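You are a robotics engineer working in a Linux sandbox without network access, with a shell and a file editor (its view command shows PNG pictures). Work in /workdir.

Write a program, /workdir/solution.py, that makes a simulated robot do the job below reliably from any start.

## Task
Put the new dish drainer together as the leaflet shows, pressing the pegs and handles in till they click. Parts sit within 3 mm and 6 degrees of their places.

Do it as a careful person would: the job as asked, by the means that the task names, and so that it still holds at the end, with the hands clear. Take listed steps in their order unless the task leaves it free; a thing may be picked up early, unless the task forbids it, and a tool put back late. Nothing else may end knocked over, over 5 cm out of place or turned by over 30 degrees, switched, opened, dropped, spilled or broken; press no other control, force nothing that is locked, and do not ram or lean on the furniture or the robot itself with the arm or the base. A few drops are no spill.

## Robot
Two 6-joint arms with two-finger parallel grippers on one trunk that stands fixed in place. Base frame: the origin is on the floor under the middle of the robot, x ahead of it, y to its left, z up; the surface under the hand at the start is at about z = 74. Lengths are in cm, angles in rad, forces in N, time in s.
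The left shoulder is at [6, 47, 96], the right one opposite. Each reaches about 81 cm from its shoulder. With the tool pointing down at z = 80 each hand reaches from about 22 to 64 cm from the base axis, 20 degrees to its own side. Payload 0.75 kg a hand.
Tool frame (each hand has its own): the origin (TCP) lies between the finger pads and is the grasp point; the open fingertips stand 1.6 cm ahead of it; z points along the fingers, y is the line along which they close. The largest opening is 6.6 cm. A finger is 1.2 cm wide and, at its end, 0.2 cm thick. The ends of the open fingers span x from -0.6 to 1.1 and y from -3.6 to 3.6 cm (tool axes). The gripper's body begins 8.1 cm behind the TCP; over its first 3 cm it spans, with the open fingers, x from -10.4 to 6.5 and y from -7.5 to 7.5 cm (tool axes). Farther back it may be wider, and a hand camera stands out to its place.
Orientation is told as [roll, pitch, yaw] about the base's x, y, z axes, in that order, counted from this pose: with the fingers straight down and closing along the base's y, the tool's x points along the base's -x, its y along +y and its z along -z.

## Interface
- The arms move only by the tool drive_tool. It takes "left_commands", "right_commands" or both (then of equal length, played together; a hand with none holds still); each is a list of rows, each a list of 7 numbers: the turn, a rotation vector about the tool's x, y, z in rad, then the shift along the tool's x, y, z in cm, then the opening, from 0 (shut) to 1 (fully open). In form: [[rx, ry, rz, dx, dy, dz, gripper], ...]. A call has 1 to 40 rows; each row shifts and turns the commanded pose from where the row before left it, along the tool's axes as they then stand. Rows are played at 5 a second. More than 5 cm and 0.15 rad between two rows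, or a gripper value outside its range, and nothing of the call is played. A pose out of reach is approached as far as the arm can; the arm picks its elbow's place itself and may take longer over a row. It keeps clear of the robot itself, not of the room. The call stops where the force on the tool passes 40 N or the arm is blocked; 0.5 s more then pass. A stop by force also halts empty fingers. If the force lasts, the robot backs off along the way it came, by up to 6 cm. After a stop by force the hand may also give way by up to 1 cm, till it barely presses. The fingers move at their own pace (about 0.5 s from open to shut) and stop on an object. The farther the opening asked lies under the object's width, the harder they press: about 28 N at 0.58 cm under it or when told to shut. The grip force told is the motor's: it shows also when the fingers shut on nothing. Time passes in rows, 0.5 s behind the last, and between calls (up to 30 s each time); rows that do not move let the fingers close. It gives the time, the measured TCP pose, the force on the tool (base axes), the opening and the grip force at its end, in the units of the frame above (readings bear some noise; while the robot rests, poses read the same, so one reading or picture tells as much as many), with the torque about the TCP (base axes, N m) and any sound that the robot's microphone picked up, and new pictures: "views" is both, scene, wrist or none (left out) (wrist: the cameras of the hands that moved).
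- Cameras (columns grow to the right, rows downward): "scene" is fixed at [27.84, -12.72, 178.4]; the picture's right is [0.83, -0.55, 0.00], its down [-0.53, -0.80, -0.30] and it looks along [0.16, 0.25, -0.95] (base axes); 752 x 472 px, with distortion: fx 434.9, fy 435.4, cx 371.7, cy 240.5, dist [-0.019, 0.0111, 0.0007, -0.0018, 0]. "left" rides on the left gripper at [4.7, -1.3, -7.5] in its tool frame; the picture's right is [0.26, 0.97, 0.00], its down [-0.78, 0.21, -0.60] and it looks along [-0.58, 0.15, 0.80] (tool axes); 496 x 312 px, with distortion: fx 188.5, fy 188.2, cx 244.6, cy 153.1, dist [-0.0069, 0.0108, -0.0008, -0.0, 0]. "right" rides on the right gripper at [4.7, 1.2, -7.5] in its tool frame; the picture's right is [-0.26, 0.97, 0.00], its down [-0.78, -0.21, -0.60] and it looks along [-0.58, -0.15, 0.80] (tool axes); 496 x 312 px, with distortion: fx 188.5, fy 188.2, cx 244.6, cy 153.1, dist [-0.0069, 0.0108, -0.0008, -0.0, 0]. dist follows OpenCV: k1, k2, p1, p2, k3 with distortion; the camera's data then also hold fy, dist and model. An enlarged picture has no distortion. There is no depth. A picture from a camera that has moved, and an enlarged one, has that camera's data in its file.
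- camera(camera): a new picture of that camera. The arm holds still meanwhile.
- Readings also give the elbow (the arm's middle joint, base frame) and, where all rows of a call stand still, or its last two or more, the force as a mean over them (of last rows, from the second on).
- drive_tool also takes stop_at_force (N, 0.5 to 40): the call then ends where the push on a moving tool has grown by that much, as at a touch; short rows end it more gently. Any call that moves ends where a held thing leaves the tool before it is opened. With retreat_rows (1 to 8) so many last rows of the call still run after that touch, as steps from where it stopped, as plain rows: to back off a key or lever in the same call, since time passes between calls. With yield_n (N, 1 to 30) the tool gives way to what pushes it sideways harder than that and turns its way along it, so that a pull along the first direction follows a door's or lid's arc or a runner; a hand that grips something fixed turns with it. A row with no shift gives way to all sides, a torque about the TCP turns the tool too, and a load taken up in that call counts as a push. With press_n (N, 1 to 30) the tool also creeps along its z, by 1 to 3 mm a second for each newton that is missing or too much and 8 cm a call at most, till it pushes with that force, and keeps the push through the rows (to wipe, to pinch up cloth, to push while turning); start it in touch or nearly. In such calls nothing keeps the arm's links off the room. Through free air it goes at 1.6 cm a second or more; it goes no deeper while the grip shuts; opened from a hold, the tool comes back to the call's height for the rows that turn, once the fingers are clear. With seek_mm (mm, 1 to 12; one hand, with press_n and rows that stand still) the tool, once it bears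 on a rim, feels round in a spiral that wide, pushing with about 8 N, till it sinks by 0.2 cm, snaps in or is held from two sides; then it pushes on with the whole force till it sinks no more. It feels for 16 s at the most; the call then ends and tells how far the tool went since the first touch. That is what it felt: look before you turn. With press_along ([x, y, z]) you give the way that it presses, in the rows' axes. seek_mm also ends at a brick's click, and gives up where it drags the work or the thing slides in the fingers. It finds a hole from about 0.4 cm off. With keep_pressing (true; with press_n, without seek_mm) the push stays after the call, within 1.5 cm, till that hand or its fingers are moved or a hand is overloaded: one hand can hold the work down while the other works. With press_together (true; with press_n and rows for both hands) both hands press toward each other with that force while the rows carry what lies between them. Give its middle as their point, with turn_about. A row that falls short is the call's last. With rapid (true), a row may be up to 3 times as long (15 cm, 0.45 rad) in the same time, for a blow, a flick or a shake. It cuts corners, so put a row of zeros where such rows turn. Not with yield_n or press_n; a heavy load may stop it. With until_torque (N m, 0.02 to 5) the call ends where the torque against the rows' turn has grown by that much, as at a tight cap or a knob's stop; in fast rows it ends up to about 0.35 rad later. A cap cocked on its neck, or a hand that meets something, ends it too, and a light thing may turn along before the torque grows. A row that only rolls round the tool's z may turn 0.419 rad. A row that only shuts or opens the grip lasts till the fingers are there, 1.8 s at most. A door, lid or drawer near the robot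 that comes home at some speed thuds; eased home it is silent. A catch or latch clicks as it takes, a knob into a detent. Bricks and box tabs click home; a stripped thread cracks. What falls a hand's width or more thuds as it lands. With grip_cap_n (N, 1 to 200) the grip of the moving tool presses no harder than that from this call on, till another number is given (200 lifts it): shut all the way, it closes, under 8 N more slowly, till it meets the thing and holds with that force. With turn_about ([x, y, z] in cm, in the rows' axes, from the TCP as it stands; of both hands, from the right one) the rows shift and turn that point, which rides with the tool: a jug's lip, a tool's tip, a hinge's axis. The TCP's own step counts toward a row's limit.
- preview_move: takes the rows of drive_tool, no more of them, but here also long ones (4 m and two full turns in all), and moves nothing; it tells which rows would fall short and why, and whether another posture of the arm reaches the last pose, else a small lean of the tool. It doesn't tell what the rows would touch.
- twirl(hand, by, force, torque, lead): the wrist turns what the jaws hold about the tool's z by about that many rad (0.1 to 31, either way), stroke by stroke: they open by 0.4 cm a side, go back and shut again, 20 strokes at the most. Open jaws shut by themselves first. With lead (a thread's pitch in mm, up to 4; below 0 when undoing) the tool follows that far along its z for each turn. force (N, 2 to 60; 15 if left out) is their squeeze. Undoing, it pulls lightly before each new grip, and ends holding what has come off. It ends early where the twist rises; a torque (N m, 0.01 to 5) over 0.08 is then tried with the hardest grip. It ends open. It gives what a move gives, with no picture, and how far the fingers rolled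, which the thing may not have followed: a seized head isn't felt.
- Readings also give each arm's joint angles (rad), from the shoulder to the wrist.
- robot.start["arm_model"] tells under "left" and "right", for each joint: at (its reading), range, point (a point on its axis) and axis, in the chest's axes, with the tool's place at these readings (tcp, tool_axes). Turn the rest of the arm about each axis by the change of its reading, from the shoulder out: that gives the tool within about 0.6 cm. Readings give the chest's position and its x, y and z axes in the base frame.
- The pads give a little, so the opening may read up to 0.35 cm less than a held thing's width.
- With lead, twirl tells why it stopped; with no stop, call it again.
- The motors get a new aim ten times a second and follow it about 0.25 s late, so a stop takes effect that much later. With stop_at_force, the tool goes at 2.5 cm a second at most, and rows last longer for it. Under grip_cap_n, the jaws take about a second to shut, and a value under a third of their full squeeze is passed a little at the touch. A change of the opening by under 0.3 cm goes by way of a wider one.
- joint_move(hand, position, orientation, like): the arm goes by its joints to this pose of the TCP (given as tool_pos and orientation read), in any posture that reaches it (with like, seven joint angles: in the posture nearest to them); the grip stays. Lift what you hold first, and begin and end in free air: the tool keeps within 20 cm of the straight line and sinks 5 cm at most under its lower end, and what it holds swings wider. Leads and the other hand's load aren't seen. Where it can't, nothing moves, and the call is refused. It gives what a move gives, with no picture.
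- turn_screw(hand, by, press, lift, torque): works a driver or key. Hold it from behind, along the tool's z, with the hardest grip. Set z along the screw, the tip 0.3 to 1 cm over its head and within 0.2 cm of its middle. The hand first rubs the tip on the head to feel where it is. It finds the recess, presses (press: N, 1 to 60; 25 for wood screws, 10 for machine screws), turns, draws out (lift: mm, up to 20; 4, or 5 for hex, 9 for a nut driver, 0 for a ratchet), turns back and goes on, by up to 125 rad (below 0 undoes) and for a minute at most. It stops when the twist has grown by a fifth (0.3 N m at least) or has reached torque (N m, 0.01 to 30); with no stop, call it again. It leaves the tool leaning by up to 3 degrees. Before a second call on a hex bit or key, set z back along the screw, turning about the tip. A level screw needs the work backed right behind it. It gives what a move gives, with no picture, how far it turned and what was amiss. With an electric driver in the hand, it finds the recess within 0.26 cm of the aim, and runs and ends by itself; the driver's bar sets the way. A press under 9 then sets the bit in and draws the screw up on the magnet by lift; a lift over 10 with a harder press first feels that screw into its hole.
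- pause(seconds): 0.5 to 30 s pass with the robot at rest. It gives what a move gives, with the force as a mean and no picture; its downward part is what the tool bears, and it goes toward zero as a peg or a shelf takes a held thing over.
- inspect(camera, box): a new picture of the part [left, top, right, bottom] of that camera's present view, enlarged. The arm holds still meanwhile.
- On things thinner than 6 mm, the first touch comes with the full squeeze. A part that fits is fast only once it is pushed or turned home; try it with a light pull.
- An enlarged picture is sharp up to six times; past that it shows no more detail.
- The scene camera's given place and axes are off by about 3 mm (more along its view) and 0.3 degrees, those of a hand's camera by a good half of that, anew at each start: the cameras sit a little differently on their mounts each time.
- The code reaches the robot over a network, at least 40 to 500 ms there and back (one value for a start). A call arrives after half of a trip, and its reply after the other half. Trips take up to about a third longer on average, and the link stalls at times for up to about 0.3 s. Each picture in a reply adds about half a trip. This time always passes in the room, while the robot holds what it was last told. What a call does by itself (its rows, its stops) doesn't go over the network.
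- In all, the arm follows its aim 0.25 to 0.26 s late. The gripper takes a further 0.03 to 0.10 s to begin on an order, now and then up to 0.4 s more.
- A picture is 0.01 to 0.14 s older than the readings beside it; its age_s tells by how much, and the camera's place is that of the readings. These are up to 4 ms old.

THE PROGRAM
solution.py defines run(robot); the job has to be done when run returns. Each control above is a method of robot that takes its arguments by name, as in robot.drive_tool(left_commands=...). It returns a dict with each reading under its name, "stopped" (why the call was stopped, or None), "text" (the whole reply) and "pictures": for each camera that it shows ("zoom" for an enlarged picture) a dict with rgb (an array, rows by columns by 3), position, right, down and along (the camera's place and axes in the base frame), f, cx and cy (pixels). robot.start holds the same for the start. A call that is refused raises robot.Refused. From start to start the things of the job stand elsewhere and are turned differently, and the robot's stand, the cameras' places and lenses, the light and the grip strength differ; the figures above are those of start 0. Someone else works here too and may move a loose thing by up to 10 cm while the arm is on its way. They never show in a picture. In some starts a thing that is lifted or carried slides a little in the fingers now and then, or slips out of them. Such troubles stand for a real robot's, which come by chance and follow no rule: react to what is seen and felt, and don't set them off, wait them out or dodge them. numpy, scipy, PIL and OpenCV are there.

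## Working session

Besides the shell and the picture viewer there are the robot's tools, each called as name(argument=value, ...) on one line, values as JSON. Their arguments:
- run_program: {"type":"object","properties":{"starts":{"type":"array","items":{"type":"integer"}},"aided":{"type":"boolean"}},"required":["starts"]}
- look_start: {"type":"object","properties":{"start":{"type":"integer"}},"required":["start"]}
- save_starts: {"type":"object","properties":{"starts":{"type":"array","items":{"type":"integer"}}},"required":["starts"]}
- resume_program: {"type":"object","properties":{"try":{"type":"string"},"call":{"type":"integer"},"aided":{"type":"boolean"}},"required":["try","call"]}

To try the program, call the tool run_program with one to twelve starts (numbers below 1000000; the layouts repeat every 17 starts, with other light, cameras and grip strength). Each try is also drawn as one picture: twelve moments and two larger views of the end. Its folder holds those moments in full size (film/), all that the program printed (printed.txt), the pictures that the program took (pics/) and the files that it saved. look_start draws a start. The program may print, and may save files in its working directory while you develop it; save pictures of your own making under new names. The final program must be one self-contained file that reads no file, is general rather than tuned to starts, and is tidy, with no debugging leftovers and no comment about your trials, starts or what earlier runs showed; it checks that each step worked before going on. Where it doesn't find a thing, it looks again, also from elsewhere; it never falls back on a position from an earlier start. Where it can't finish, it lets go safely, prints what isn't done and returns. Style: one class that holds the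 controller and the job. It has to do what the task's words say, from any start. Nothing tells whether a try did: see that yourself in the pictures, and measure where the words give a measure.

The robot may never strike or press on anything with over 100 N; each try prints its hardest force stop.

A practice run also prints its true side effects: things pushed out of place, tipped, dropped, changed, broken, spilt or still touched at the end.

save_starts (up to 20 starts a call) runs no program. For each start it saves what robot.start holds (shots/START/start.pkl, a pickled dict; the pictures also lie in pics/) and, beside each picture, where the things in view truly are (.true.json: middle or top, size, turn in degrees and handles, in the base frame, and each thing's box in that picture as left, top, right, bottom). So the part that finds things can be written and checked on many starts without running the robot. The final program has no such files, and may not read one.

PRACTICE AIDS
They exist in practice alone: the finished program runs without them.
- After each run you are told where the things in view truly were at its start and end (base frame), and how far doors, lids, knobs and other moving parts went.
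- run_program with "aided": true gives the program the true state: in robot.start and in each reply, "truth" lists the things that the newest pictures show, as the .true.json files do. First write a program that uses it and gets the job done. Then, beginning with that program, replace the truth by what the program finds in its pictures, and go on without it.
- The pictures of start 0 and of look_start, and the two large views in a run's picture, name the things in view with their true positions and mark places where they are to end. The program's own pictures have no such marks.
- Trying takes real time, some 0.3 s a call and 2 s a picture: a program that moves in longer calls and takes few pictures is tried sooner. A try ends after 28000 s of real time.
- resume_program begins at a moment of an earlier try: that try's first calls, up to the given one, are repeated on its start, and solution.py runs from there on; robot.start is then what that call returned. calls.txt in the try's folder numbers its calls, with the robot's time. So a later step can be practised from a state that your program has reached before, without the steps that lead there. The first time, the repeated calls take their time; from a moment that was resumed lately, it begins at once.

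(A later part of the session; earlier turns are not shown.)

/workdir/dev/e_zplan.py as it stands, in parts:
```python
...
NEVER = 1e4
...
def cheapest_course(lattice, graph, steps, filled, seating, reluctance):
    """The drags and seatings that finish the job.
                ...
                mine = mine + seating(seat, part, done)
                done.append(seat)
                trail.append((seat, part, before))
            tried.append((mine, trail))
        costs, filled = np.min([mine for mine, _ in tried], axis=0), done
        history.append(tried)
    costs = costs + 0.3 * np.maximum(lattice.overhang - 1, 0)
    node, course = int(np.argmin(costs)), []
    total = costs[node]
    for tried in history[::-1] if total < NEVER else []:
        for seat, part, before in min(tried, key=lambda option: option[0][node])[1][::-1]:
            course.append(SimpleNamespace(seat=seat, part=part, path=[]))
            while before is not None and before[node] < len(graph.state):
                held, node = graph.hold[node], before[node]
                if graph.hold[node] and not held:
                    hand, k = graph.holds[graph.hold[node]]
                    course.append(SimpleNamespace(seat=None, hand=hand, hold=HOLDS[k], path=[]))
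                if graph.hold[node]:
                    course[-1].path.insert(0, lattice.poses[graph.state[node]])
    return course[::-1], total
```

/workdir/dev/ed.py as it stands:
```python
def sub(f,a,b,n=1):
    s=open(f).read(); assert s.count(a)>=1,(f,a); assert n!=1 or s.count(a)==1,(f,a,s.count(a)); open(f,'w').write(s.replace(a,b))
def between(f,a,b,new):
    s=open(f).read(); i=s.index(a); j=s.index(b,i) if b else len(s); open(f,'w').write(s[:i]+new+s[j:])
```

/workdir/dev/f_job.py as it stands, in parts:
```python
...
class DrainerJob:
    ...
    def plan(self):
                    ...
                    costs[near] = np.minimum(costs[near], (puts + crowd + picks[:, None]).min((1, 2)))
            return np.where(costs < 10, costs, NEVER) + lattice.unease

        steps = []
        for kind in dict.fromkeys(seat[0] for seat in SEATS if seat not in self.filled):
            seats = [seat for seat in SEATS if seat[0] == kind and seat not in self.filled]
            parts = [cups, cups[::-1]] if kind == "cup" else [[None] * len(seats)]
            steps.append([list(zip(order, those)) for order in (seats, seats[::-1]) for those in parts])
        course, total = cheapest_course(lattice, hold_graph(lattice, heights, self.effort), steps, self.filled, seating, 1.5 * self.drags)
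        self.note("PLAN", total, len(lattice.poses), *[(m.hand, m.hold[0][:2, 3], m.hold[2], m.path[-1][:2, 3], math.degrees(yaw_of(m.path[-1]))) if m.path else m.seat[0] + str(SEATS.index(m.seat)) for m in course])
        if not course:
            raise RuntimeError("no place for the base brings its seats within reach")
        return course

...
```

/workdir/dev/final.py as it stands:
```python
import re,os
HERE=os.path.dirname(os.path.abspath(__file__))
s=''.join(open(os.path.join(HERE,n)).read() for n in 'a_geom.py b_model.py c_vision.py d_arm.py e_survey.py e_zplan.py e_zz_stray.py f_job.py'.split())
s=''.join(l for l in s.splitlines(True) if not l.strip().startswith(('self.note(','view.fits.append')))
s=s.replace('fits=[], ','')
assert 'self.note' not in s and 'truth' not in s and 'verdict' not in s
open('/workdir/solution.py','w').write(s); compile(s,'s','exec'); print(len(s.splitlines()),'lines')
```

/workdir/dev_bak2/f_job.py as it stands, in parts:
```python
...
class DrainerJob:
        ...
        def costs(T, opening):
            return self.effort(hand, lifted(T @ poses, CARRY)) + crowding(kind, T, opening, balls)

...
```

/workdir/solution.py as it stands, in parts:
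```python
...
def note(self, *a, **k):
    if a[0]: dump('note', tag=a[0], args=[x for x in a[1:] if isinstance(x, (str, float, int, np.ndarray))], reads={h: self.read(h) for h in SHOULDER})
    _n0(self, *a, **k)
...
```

```bash
cd /workdir; cat dev/c_vision.py; cat dev/g_dev.py; cat dev/x11.py; cat dev/w1.py
```

```text
# ---------------------------------------------------------------- pictures


def make_view(picture):
    """An undistorted picture with its camera's pose and the channels in which edges are sought."""
    T = np.eye(4)
    T[:3, :3] = Rotation.from_matrix(np.column_stack([picture[k] for k in ("right", "down", "along")])).as_matrix()
    T[:3, 3] = picture["position"]
    rgb = picture["rgb"].astype(np.float32)
    r, g, b = cv2.split(rgb)
    channels = [np.log(0.4 * g + 0.6 * b + 30),
                1.5 * np.clip((r - g) / (r + g + 20), 0.1, 0.6),
                1.5 * np.clip((g - r) / (r + g + 20), 0.0, 0.5),
                np.log(r + 30),
                4 * np.log(b + 200) - 2 * np.log(r + 200),
                2 * np.log(r + 30) - 1.2 * np.log(b + 30)]
    return SimpleNamespace(T=T, f=picture["f"], centre=np.array([picture["cx"], picture["cy"]]), rgb=rgb,
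                           channels=channels, slopes={}, fits=[], hidden=np.zeros(r.shape, np.uint8), fingers=None)


def slopes(view, blur):
    """Gradients (channel, row, column, 2) of the view at this blur, scaled to the height of a step."""
    if blur not in view.slopes:
        soft = [cv2.GaussianBlur(c, (0, 0), blur) for c in view.channels]
        gain = 2.5 * math.hypot(blur, 0.9) / 8
        view.slopes[blur] = np.stack([np.dstack([cv2.Sobel(c, -1, 1, 0), cv2.Sobel(c, -1, 0, 1)]) for c in soft]) * gain
    return view.slopes[blur]


def project(view, points):
    """Pixels and depths of points."""
    q = (np.asarray(points, float) - view.T[:3, 3]) @ view.T[:3, :3]
    depth = np.maximum(q[..., 2], 0.5)
    return view.centre + view.f * q[..., :2] / depth[..., None], depth


def lookup(image, pixels, outside=0):
    """The image's values at the nearest pixels."""
    x, y = np.rint(np.clip(pixels, -1, 9999)).astype(int).T
    inside = (x >= 0) & (y >= 0) & (x < image.shape[1]) & (y < image.shape[0])
    return np.where(inside, image[np.where(inside, y, 0), np.where(inside, x, 0)], outside).T


def paint_hull(mask, pixels):
    corners = np.rint(np.clip(pixels, -8000, 8000) * 8).astype(np.int32)
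    cv2.fillConvexPoly(mask, cv2.convexHull(corners), 1, shift=3)


def silhouette(view, kind, T, whole=True):
    """The pixels that the thing covers, or its rods alone."""
    mask = np.zeros_like(view.hidden)
    form = SHAPES[kind]
    for corners in form.blocks * whole:
        pixels, depth = project(view, carry(T, corners))
        if depth.min() > 1:
            paint_hull(mask, pixels)
    if len(form.rods):
        centres = carry(T, form.rods[:, :3])
        across = unit(np.cross(centres - view.T[:3, 3], view.T[:3, 1]))
        other = unit(np.cross(across, centres - view.T[:3, 3]))
        angles = np.arange(12)[:, None, None] * math.pi / 6
        pixels, depth = project(view, centres + form.rods[:, 6:7] * (np.cos(angles) * across + np.sin(angles) * other))
        for k in np.flatnonzero(depth.min(axis=0) > 1):
            paint_hull(mask, pixels[:, k])
    return mask


def grown(mask, pixels):
    size = 2 * max(1, round(pixels)) + 1
    return cv2.dilate(mask, np.ones((size, size), np.uint8))


def edges_of(view, kind, T, hidden=None, above=-1.0):
    """The edges that a thing at T shows in the view: point, tangent, way to the brighter side (own axes), channel."""
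    form = SHAPES[kind]
    eye = carry(inverse(T), view.T[:3, 3])
    e = form.edges
    sight = unit(eye - e[:, :3])
    first, second = (e[:, 6:9] * sight).sum(1) > 0.06, (e[:, 9:12] * sight).sum(1) > 0.06
    both, outline = first & second, (first != second) & (e[:, 20] > 0)
    contrast = np.where(both, e[:, 18] - e[:, 19], np.where(e[:, 21] >= 0, 1, np.where(first, e[:, 18], e[:, 19]) - FLOOR))
    side = np.where(first[:, None], e[:, 12:15], e[:, 15:18]) * np.sign(contrast)[:, None]
    channel = np.where(both, e[:, 22], np.maximum(e[:, 21], LIGHT))
    rows = [np.column_stack([e[:, :6], side, channel, outline])[(both | outline) & (contrast != 0)]]
    r = form.rods
    sight = unit(eye - r[:, :3])
    across = np.cross(r[:, 3:6], sight)
    slant = np.linalg.norm(across, axis=1)
    sides = [(r[slant > 0.12], sign * unit(across[slant > 0.12])) for sign in (-1, 1)]
    for k in np.flatnonzero((slant[1:-1] < np.minimum(slant[:-2], slant[2:]) - 1e-4) & (slant[1:-1] < 0.14)) + 1:
        sides.append((r[[k] * 24], unit(np.cross(ring(1, 1, 1, 0.26)[1], sight[k]))))
    for centres, out in sides:
        along = unit(np.cross(out, eye - centres[:, :3]))
        rows.append(np.column_stack([centres[:, :3] + centres[:, 6:7] * out, along, -out, centres[:, 7], np.ones(len(out))]))
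    rows = np.vstack(rows)
    pixels, normals, depth = edge_pixels(view, rows, T)
    covered = view.hidden if hidden is None else view.hidden | hidden
    keep = (lookup(covered, pixels + 3 * normals, 1) == 0) & (lookup(covered, pixels - 3 * normals, 1) == 0)
    keep &= (depth > 2) & (rows[:, 2] > above)
    if form.blocks:
        keep &= (rows[:, 10] == 0) | (lookup(silhouette(view, kind, T, kind != "handle"), pixels - 2.5 * normals) == 0)
    rows = rows[keep]
    if view.fingers:
        mount, opening = view.fingers
        rays = mount[:3, 3] + np.linspace(0.25, 0.97, 30)[:, None, None] * (carry(mount @ inverse(view.T) @ T, rows[:, :3]) - mount[:3, 3])
        rows = rows[hand_gaps(rays, opening + 0.24 * (1.6 - rays[..., 2]))[:2].min(axis=(0, 1)) > 0]
    if len(form.boxes):
        ray = eye - rows[:, None, :3]
        ray[np.abs(ray) < 1e-6] = 1e-6
        a, b = (form.boxes[:, :3] + 0.04 - rows[:, None, :3]) / ray, (form.boxes[:, 3:] - 0.04 - rows[:, None, :3]) / ray
        enter, leave = np.minimum(a, b).max(2), np.maximum(a, b).min(2)
        rows = rows[~((enter < leave) & (enter > 0)).any(1)]
    return rows


def edge_pixels(view, rows, T):
    """Pixels of the edges, their normals in the picture (toward the brighter side) and their depths."""
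    points = carry(T, rows[:, :3])
    pixels, depth = project(view, points)
    along = project(view, points + 0.02 * rows[:, 3:6] @ T[:3, :3].T)[0] - pixels
    side = project(view, points + 0.02 * rows[:, 6:9] @ T[:3, :3].T)[0] - pixels
    normals = unit(along[:, ::-1] * [1, -1])
    return pixels, normals * np.where((normals * side).sum(1) < 0, -1, 1)[:, None], depth


def match_edges(view, rows, T, reach):
    """For each edge: its pixel, its normal, the way along that to the best edge in the picture, and that one's weight."""
    pixels, normals, _ = edge_pixels(view, rows, T)
    blur = 2.0 if reach > 7 else 1.0
    ways = np.arange(-math.ceil(reach) - 1, math.ceil(reach) + 2)
    probes = (pixels[:, None] + ways[None, :, None] * normals[:, None]).astype(np.float32)
    found = np.zeros(probes.shape, np.float32)
    for channel in np.unique(rows[:, 9]).astype(int):
        mine = rows[:, 9] == channel
        found[mine] = cv2.remap(slopes(view, blur)[channel], probes[mine], None, cv2.INTER_LINEAR)
    rise = (found * normals[:, None]).sum(2)
    rise = np.where(rows[:, 9:10] == PALE, np.abs(rise), rise)
    straight = rise > 0.88 * np.linalg.norm(found, axis=2)
    left, mid, right = rise[:, :-2], rise[:, 1:-1], rise[:, 2:]
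    worth = np.clip((mid - 0.03) / 0.12, 0, 1) * straight[:, 1:-1] * (mid >= left) * (mid > right)
    best = np.argmax(worth * np.sqrt(np.clip(mid, 0, 0.6)) * np.exp(-(ways[1:-1] / reach) ** 2), axis=1)
    k = np.arange(len(rows)), best
    fine = 0.5 * (left[k] - right[k]) / np.minimum(left[k] - 2 * mid[k] + right[k], -1e-6)
    return pixels, normals, ways[1:-1][best] + np.clip(fine, -0.5, 0.5), worth[k]


def edge_rates(view, rows, T, normals, pivot):
    """How far each edge moves along its normal for a shift, and a turn about the pivot (outer axes)."""
    points = carry(T, rows[:, :3])
    pixels, depth = project(view, points)
    slant = ((pixels - view.centre) * normals).sum(1) / view.f
    rate = np.column_stack([normals, -slant]) @ view.T[:3, :3].T * (view.f / depth)[:, None]
    return np.hstack([rate, np.cross(points - pivot, rate)])


def refine(view, rows, T, prior, spread, reaches):
    """Moves T till its edges lie on the picture's. prior: the expected pose's frame (T's own at that pose, pivot) and spread."""
    expected, frame = prior
    axes = np.kron(np.eye(2), frame[:3, :3])
    stiffness = axes @ np.diag(1 / np.square(spread)) @ axes.T
    offset = inverse(expected) @ frame
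    for reach in reaches:
        _, normals, way, weight = match_edges(view, rows, T, reach)
        here = T @ offset
        rates, gone = edge_rates(view, rows, T, normals, here[:3, 3]), step_between(frame, here)
        step, scale = np.zeros(6), max(0.7, reach / 4)
        for soft in (2.0, 1.4, 1.0, 1.0):
            w = weight / (1 + ((way - rates @ step) / (soft * scale)) ** 2) ** 2 / (2.5 * scale) ** 2
            step = np.linalg.solve(rates.T * w @ rates + stiffness, rates.T * w @ way - stiffness @ gone)
        T = moved(here, step) @ inverse(offset)
    return pose(T[:3, 3], turn_of(T))


def agreement(view, rows, T):
    """The share of the edges that the picture shows in their places."""
    if len(rows) < 12:
        return 0.0
    _, _, way, weight = match_edges(view, rows, T, 2.5)
    return float(np.mean(np.sqrt(weight) * np.exp(-(way / 1.5) ** 2)))


def hide_fingers(view, tool, opening):
    """Marks the pixels of a hand's view that its own fingers cover."""
    wedge = [(x, y, z) for z, xs, ys in ((1.65, (-0.4, 0.9), (0, 0.3)), (-4.4, (-2.6, 2.7), (0, 2.2))) for x in xs for y in ys]
    root = [(x, y, z) for z, xs in ((-4.0, (-3.0, 2.5)), (-5.0, (-3.0, 2.9)), (-6.6, (-3.0, 2.3))) for x in xs for y in (0, 4.4)]
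    for side in (-1, 1):
        for corners in (wedge, root):
            paint_hull(view.hidden, project(view, carry(tool, (np.array(corners) + [0, opening / 2, 0]) * [1, side, 1]))[0])
    view.hidden = grown(view.hidden, 2)


def grid(*axes):
    return np.stack(np.meshgrid(*axes, indexing="ij"), -1).reshape(-1, len(axes))


def span(reach, step):
    count = math.floor(reach / step + 0.5)
    return np.arange(-count, count + 1) * step


def likely_steps(view, rows, T, pivot, steps, slack, count):
    """Those few of the steps (shift, turn about the pivot) that best lay the edges within slack pixels of the picture's."""
    rows = rows[np.random.default_rng(0).permutation(len(rows))[:260]]
    _, normals, _ = edge_pixels(view, rows, T)
    sectors = np.rint(np.arctan2(normals[:, 1], normals[:, 0]) * 8 / math.pi).astype(int) % 16
    kinds, index = np.unique(rows[:, 9].astype(int) * 16 + sectors, return_inverse=True)
    maps = []
    for kind in kinds:
        slope = slopes(view, 1.3)[kind // 16]
        rise = slope @ np.float32([math.cos(kind * math.pi / 8), math.sin(kind * math.pi / 8)])
        rise = np.abs(rise) if kind // 16 == PALE else rise
        fit = np.clip((rise - 0.04) / 0.2, 0, 1) * (rise > 0.92 * cv2.magnitude(slope[..., 0].copy(), slope[..., 1].copy()))
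        fit = cv2.GaussianBlur(cv2.dilate(fit, np.ones((2 * slack - 1,) * 2, np.uint8)), (0, 0), slack / 2)
        fit -= 0.7 * cv2.blur(fit, (10 * slack + 1,) * 2)
        maps.append(cv2.copyMakeBorder(np.where(view.hidden > 0, np.float32(0), fit), 1, 1, 1, 1, cv2.BORDER_CONSTANT, value=0))
    maps, arms, scores = np.array(maps), (carry(T, rows[:, :3]) - pivot).astype(np.float32), []
    for chunk in np.array_split(steps, len(steps) // 1500 + 1):
        turns = (view.T[:3, :3].T @ Rotation.from_rotvec(chunk[:, 3:]).as_matrix()).astype(np.float32)
        q = turns @ arms.T + ((pivot + chunk[:, :3] - view.T[:3, 3]) @ view.T[:3, :3]).astype(np.float32)[:, :, None]
        scale = view.f / np.maximum(q[:, 2], 0.5)
        x = np.clip(q[:, 0] * scale + view.centre[0] + 1.5, 0, maps.shape[2] - 1).astype(np.int32)
        y = np.clip(q[:, 1] * scale + view.centre[1] + 1.5, 0, maps.shape[1] - 1).astype(np.int32)
        scores.append(maps[index, y, x].mean(1))
    scores, best = np.concatenate(scores), []
    middle = arms[:: max(1, len(arms) // 6)]
    places = steps[:, None, :3] + np.cross(steps[:, None, 3:], middle)
    apart = 4 * slack * np.linalg.norm(middle.mean(0) + pivot - view.T[:3, 3]) / view.f
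    for _ in range(count):
        k = int(np.argmax(scores))
        best.append(steps[k])
        scores[np.linalg.norm(places - places[k], axis=2).max(1) < apart] = -9
    return best


def about(pivot, step):
    """The motion that turns about the pivot and shifts, as a pose."""
    return pose(pivot + step[:3], step[3:]) @ pose(-pivot)


def scene_edges(view, things, others=()):
    """The edges of several things (kind, pose, height above which it shows) in the base frame, as far as nothing hides them."""
    eye, rows = view.T[:3, 3], []
    covers = [(np.linalg.norm(T[:3, 3] - eye), silhouette(view, kind, T)) for kind, T, _ in [*things, *others]]
    for k, (kind, T, above) in enumerate(things):
        hidden = np.zeros_like(view.hidden)
        for j, (far, cover) in enumerate(covers):
            if j != k and (far < covers[k][0] or not SHAPES[kind].blocks):
                hidden |= cover
        mine = edges_of(view, kind, T, hidden, above)
        mine[:, :9] = (mine[:, :9].reshape(-1, 3) @ T[:3, :3].T).reshape(-1, 9)
        mine[:, :3] += T[:3, 3]
        rows.append(mine)
    return np.vstack(rows)


def register(view, things, others, frame, spread, steps=(), slack=4):
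    """The motion that lays the things on the view, and how well. It is a small one in the frame, or near one of the steps."""
    still, pivot = np.eye(4), frame[:3, 3]
    rows = scene_edges(view, things, others)
    if len(rows) < 12:
        return still, 0.0
    tries = [still]
    if len(steps) > 1:
        tries += [about(pivot, step) for step in likely_steps(view, rows, still, pivot, steps, slack, 4)]
    tries = [refine(view, rows, E, (still, frame), spread, (10, 7, 5, 3)) for E in tries]
    E = max(tries, key=lambda E: agreement(view, rows, E))
    camera, view.T = view.T, inverse(E) @ view.T
    rows = scene_edges(view, things, others)
    view.T = camera
    E = refine(view, rows, E, (still, frame), spread, (4, 3, 2, 2))
    view.fits.append((rows, E))
    return E, agreement(view, rows, E)


import pickle
np.set_printoptions(precision=2, suppress=True, linewidth=200)
LOG = open("log.txt", "w"); VIEWS = []
NCALL = [0]; DUMP = [None]; TRUTH = [None]
def _note(self, *a, view=None, reply=None):
    if reply is not None:
        NCALL[0] += 1
        if reply.get('truth'): TRUTH[0] = reply['truth']
        if 'zoom' in reply.get('pictures', {}) and 'heard' not in reply['text']: return
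        odd = [l for l in reply['text'].split('\n') if not l.startswith(('time', 'left_', 'right_', 'chest', 'left joints', 'right joints', 'stops so far')) and l.strip()]
        if odd: print('   TEXT', NCALL[0], ' / '.join(odd)[:300], file=LOG, flush=True)
        return
    def f(x):
        if isinstance(x, np.ndarray) and x.shape == (6,): return "[%.2f %.2f %.2f | %.1f %.1f %.1f]" % (*x[:3], *np.degrees(x[3:]))
        if isinstance(x, float): return "%.2f" % x
        if isinstance(x, tuple): return "(" + " ".join(map(f, x)) + ")"
        return str(x)
    tag = ""
    if view is not None:
        tag = "#%d" % len(VIEWS); VIEWS.append(1)
        raw = view.rgb.astype(np.uint8)[:, :, ::-1]
        im = cv2.resize(raw, None, fx=2, fy=2, interpolation=cv2.INTER_LINEAR)
        for px, n, way, w in view.drawn:
            for p, nn, aa, b in zip(px, n, way, w):
                q = (p + 0.5) * 2 - 0.5; t = nn[::-1] * [1, -1] * 1.2
                cv2.line(im, tuple(np.rint((q - t) * 8).astype(int)), tuple(np.rint((q + t) * 8).astype(int)), (0, 255, 0) if b > 0.2 and abs(aa) < 1.2 else (255, 0, 255), 1, cv2.LINE_AA, 3)
        cv2.putText(im, tag + " " + str(a[0]), (5, im.shape[0] - 8), 0, 0.8, (0, 255, 255), 2)
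        cv2.imwrite("v%03d.jpg" % (len(VIEWS) - 1), im)
    print("%.0f/%d" % (self.state["time"], NCALL[0]), *map(f, a), tag, file=LOG, flush=True)
DrainerJob.note = _note
_mv = make_view
def make_view(p):
    v = _mv(p); v.drawn = []; return v
_reg = register
def register(view, *a, **k):
    n = len(view.fits); T0 = view.T.copy(); out = _reg(view, *a, **k)
    for rows, E in view.fits[n:]:
        if len(rows): view.drawn.append(match_edges(view, rows, E, 2.5))
    return out
KIND = {'drainer base': 'base', 'tall plate hoop': 'tall', 'low plate hoop': 'low', 'cutlery cup': 'cup', 'tumbler peg': 'peg', 'drainer handle': 'handle'}
def true_things(truth):
    return [(KIND[t['name']], flat(*t['centre'][:2], t['foot_top_z'][0], np.radians(t['yaw'] + (90 if KIND[t['name']] in ('tall', 'low', 'handle') else 0)))) for t in truth if t['name'] in KIND]
def true_survey(job):
    W = true_things(job.robot.camera(camera='scene')['truth'])
    job.dishes['base'] = [T for k, T in W if k == 'base'][0]
    H = [T for k, T in W if k in ('tall', 'low')]; P = [T for k, T in W if k == 'peg']; G = [T for k, T in W if k == 'handle']
    job.dishes['hoop_tray'] = flat(*np.mean([T[:2, 3] for T in H], 0), 74, wrap(yaw_of(H[0]), np.pi))
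    job.dishes['peg_tray'] = flat(*np.mean([T[:2, 3] for T in P], 0), 74, wrap(yaw_of(G[0]), np.pi)) @ pose((10.5, 0, 0))
    for p, T in zip(job.parts[-2:], [T for k, T in W if k == 'cup']): p.at = T
def _truth(self, part, place):
    tr = self.state.get('truth')
    if not tr: return ''
    out = ''
    b = [t for t in tr if t['name'] == 'drainer base']
    if b:
        self._tb = flat(*b[0]['centre'][:2], 74, np.radians(b[0]['yaw']))
    if part is not None:
        S = getattr(self, '_tb', self.dishes['base']) @ inverse(self.dishes['base']) @ place
        c = [t for t in tr if KIND.get(t['name']) == part.kind]
        if c:
            t = min(c, key=lambda t: np.linalg.norm(np.array(t['centre'][:2]) - S[:2, 3]))
            out = 'TRUE d %s z %.1f yaw %.0f tilt %s' % ((np.array(t['centre'][:2]) - S[:2, 3]) @ S[:2, :2], t['centre'][2] - t['size'][2] / 2 - 74.4, np.degrees(wrap(np.radians(t['yaw']) - yaw_of(S), np.pi / 2)), t['tilt'])
    if part is not None and c and b: dump('eval', kind=part.kind, place=place, read=self.read(part.hand), base=self.dishes['base'], tb=self._tb, t=t, est=self.offset(part, place), held=part.host in SHOULDER)
    if b: out += ' base %s %s' % (b[0]['centre'][:2], b[0]['yaw'])
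    return out
DrainerJob.truth = _truth
def _verdict(self):
    tr = self.robot.camera(camera='scene').get('truth')
    if not tr: return ''
    b = [t for t in tr if t['name'] == 'drainer base'][0]; B = flat(*b['centre'][:2], 74, np.radians(b['yaw'])); bad = []
    for seat in SEATS:
        S = B @ seat_pose(seat); c = [t for t in tr if KIND.get(t['name']) == seat[0]]
        if not c: bad.append(seat); continue
        t = min(c, key=lambda t: np.linalg.norm(np.array(t['centre'][:2]) - S[:2, 3]))
        d = np.linalg.norm(np.array(t['centre'][:2]) - S[:2, 3]); z = t['centre'][2] - t['size'][2] / 2 - 74.4
        if d > 0.35 or z > 0.3 or t['tilt'] > 4: bad.append((seat[0], round(d, 2), round(z, 2), t['tilt']))
    return 'VERDICT ' + (str(bad) if bad else 'ok')
DrainerJob.verdict = _verdict

def dump(ev, **k):
    if DUMP[0]: pickle.dump(dict(ev=ev, call=NCALL[0], **k), DUMP[0]); DUMP[0].flush()
_look = DrainerJob.look
def look(self, camera, box=None):
    v = _look(self, camera, box)
    if DUMP[0] and camera != 'scene':
        a = self.arms[camera]; p = self.held(camera)
        dump('view', hand=camera, png=cv2.imencode('.webp', v.rgb.astype(np.uint8), [cv2.IMWRITE_WEBP_QUALITY, 101])[1], T=v.T.copy(), f=v.f, centre=v.centre, told=a.told_mount, mount=a.mount, skew=a.skew.copy(),
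             opening=self.state[camera + '_opening'], part=p and dict(kind=p.kind, at=p.at, gripped=p.gripped, touched=p.touched), truth=TRUTH[0])
    return v
DrainerJob.look = look
_orient = DrainerJob.orient
def orient(self, hand, view, things, wide):
    dump('orient', things=things, wide=wide); return _orient(self, hand, view, things, wide)
DrainerJob.orient = orient
_n0 = DrainerJob.note
def note(self, *a, **k):
    if a[0]: dump('note', tag=a[0], args=[x for x in a[1:] if isinstance(x, (str, float, int, np.ndarray))], reads={h: self.read(h) for h in SHOULDER})
    _n0(self, *a, **k)
DrainerJob.note = note
_grasp = DrainerJob.grasp
def grasp(self, hand, part, G):
    dump('grasp', hand=hand, kind=part.kind, P=self.place_of(part), G=G, host=part.host); return _grasp(self, hand, part, G)
DrainerJob.grasp = grasp
def shot(job, tag, **k):
    v = job.scene_view()
    t = job.robot.camera(camera='scene')['truth']
    pickle.dump(dict(tag=tag, png=cv2.imencode('.png', v.rgb.astype(np.uint8))[1], T=v.T, f=v.f, centre=v.centre, hidden=np.packbits(v.hidden), truth=t, dishes=dict(job.dishes), edge=job.edge,
                     parts=[(p.kind, p.host, p.at) for p in job.parts], **k), SHOTS); SHOTS.flush()
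    return v, t
def run(robot):
    global SHOTS
    SHOTS = open('shots.pkl', 'wb')
    job = DrainerJob(robot); rng = np.random.default_rng(int(robot.start['right_tool_pos'][0] * 1000))
    for h in SHOULDER: job.find_mount(h)
    job.survey(); shot(job, 'start')
    for kind in rng.permutation(['tall', 'cup', 'low', 'handle', 'peg']).tolist():
        try:
            parts = [p for p in job.parts if p.kind == kind]
            opts = [o for o in [(*job.choose(p, dict.fromkeys(SHOULDER, job.place_of(p))), p) for p in parts] if o[0] < 5]
            cost, hand, G, style, part = opts[rng.integers(len(opts))]
            job.grasp(hand, part, G); job.rise(hand)
            seat = [s for s in SEATS if s[0] == kind][0]
            T = job.tool(hand); goal = (job.dishes['base'] @ seat_pose(seat))[:2, 3] - [8, 0]
            u = rng.uniform(0.1, 1); job.go(hand, lifted(T, 1.5, u * (goal - T[:2, 3])))
            where = job.place_of(part)
            job.set_opening(hand, GRIP[kind][1] + 0.25); part.host, part.at = None, None
            job.park(hand); v, t = shot(job, kind, where=where)
            c = [x for x in t if KIND.get(x['name']) == kind]
            x = max(c, key=lambda x: x['tilt'])
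            job.note('DROP', kind, u, where[:3, 3], x['centre'], x['tilt'], x['yaw'], view=v)
            for name in job.dishes: job.dishes[name] = fit_flat(v, name, [(p.kind, p.at) for p in job.parts if p.host == name], job.dishes[name])[0]
        except RuntimeError as e:
            job.note('TROUBLE', str(e))
import sys,os,pickle,time,glob
os.chdir('/tmp'); exec(open('/workdir/solution.py').read())
def shots(d):
    f=open(d+'/shots.pkl','rb'); S=[]
    try:
        while 1: S.append(pickle.load(f))
    except EOFError: return S
def V(s):
    T=s['T']; v=make_view(dict(rgb=cv2.imdecode(s['png'],1),right=T[:3,0],down=T[:3,1],along=T[:3,2],position=T[:3,3],f=s['f'],cx=s['centre'][0],cy=s['centre'][1]))
    v.hidden=np.unpackbits(s['hidden']).reshape(v.hidden.shape); return v
tiles=[]
for d in sorted(glob.glob('/workdir/runs/035_*'))[int(sys.argv[1])::2]:
    S=shots(d)
    for a,b in zip(S,S[1:]):
        kind=b['tag']; v0,v=V(a),V(b)
        known=[(k,b['dishes'][h]@at if h else at) for k,h,at in b['parts'] if at is not None]
        c0=[np.array(t['centre']) for t in a['truth'] if KIND.get(t['name'])==kind]
        t=max([t for t in b['truth'] if KIND.get(t['name'])==kind],key=lambda t:min(np.linalg.norm(t['centre']-c) for c in c0))
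        t0=time.time(); m=newcomers(v,v0,kind,known); P=patches(m); fits=[]
        for p in P:
            for k,T in enumerate(stray_guesses(v,p,kind)):
                T2,sc=fit_stray(v,kind,T,[(k_,T_,-1) for k_,T_ in known],v.T[:3,3],[0.4,0.4,0.5,0.15,0.15,0.15],np.zeros((1,6)))
                c=silhouette(v,kind,T2); iou=(c&p).sum()/max(1,(c|p).sum())
                fits.append((sc*iou,sc,iou,k,T2))
        fits.sort(key=lambda f:-f[0])
        print(d[-2:],kind,t['centre'],t['tilt'],[int(p.sum()) for p in P],'%.0fs'%(time.time()-t0),' | '.join('%.2f %.2f #%d d%.1f t%.0f'%(f[1],f[2],f[3],np.linalg.norm(carry(f[4],TALL[kind]/2*UP)-t['centre']),np.degrees(tilt_of(f[4]))) for f in fits[:3]),flush=True)
```

```bash
cd /workdir/dev; python - <<'E'
from ed import *
sub('f_job.py','course, total = cheapest_course(','course = cheapest_course(')
sub('f_job.py','self.note("PLAN", total, ','self.note("PLAN", ')
sub('e_zplan.py','''    total = costs[node]
    for tried in history[::-1] if total < NEVER else []:''','''    for tried in history[::-1] if costs[node] < NEVER else []:''')
sub('e_zplan.py','return course[::-1], total','return course[::-1]')
E
cd /workdir; cp -r dev dev_bak9; python dev/final.py; python dev/lint.py; cp solution.py clean_v1.py
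```

```text
1798 lines
unused globals {'fit_stray', 'patches', '_', 'stray_guesses', 'newcomers'}
unused methods {'__init__'}
unread attrs set()
unknown attrs set()
```

```bash
cd /workdir; sed 's/ e_zz_stray.py//' dev/final.py > dev/final0.py; python dev/final0.py; python dev/lint.py; cp solution.py clean_v1.py
```

```text
1727 lines
unused globals {'_'}
unused methods {'__init__'}
unread attrs set()
unknown attrs set()
```

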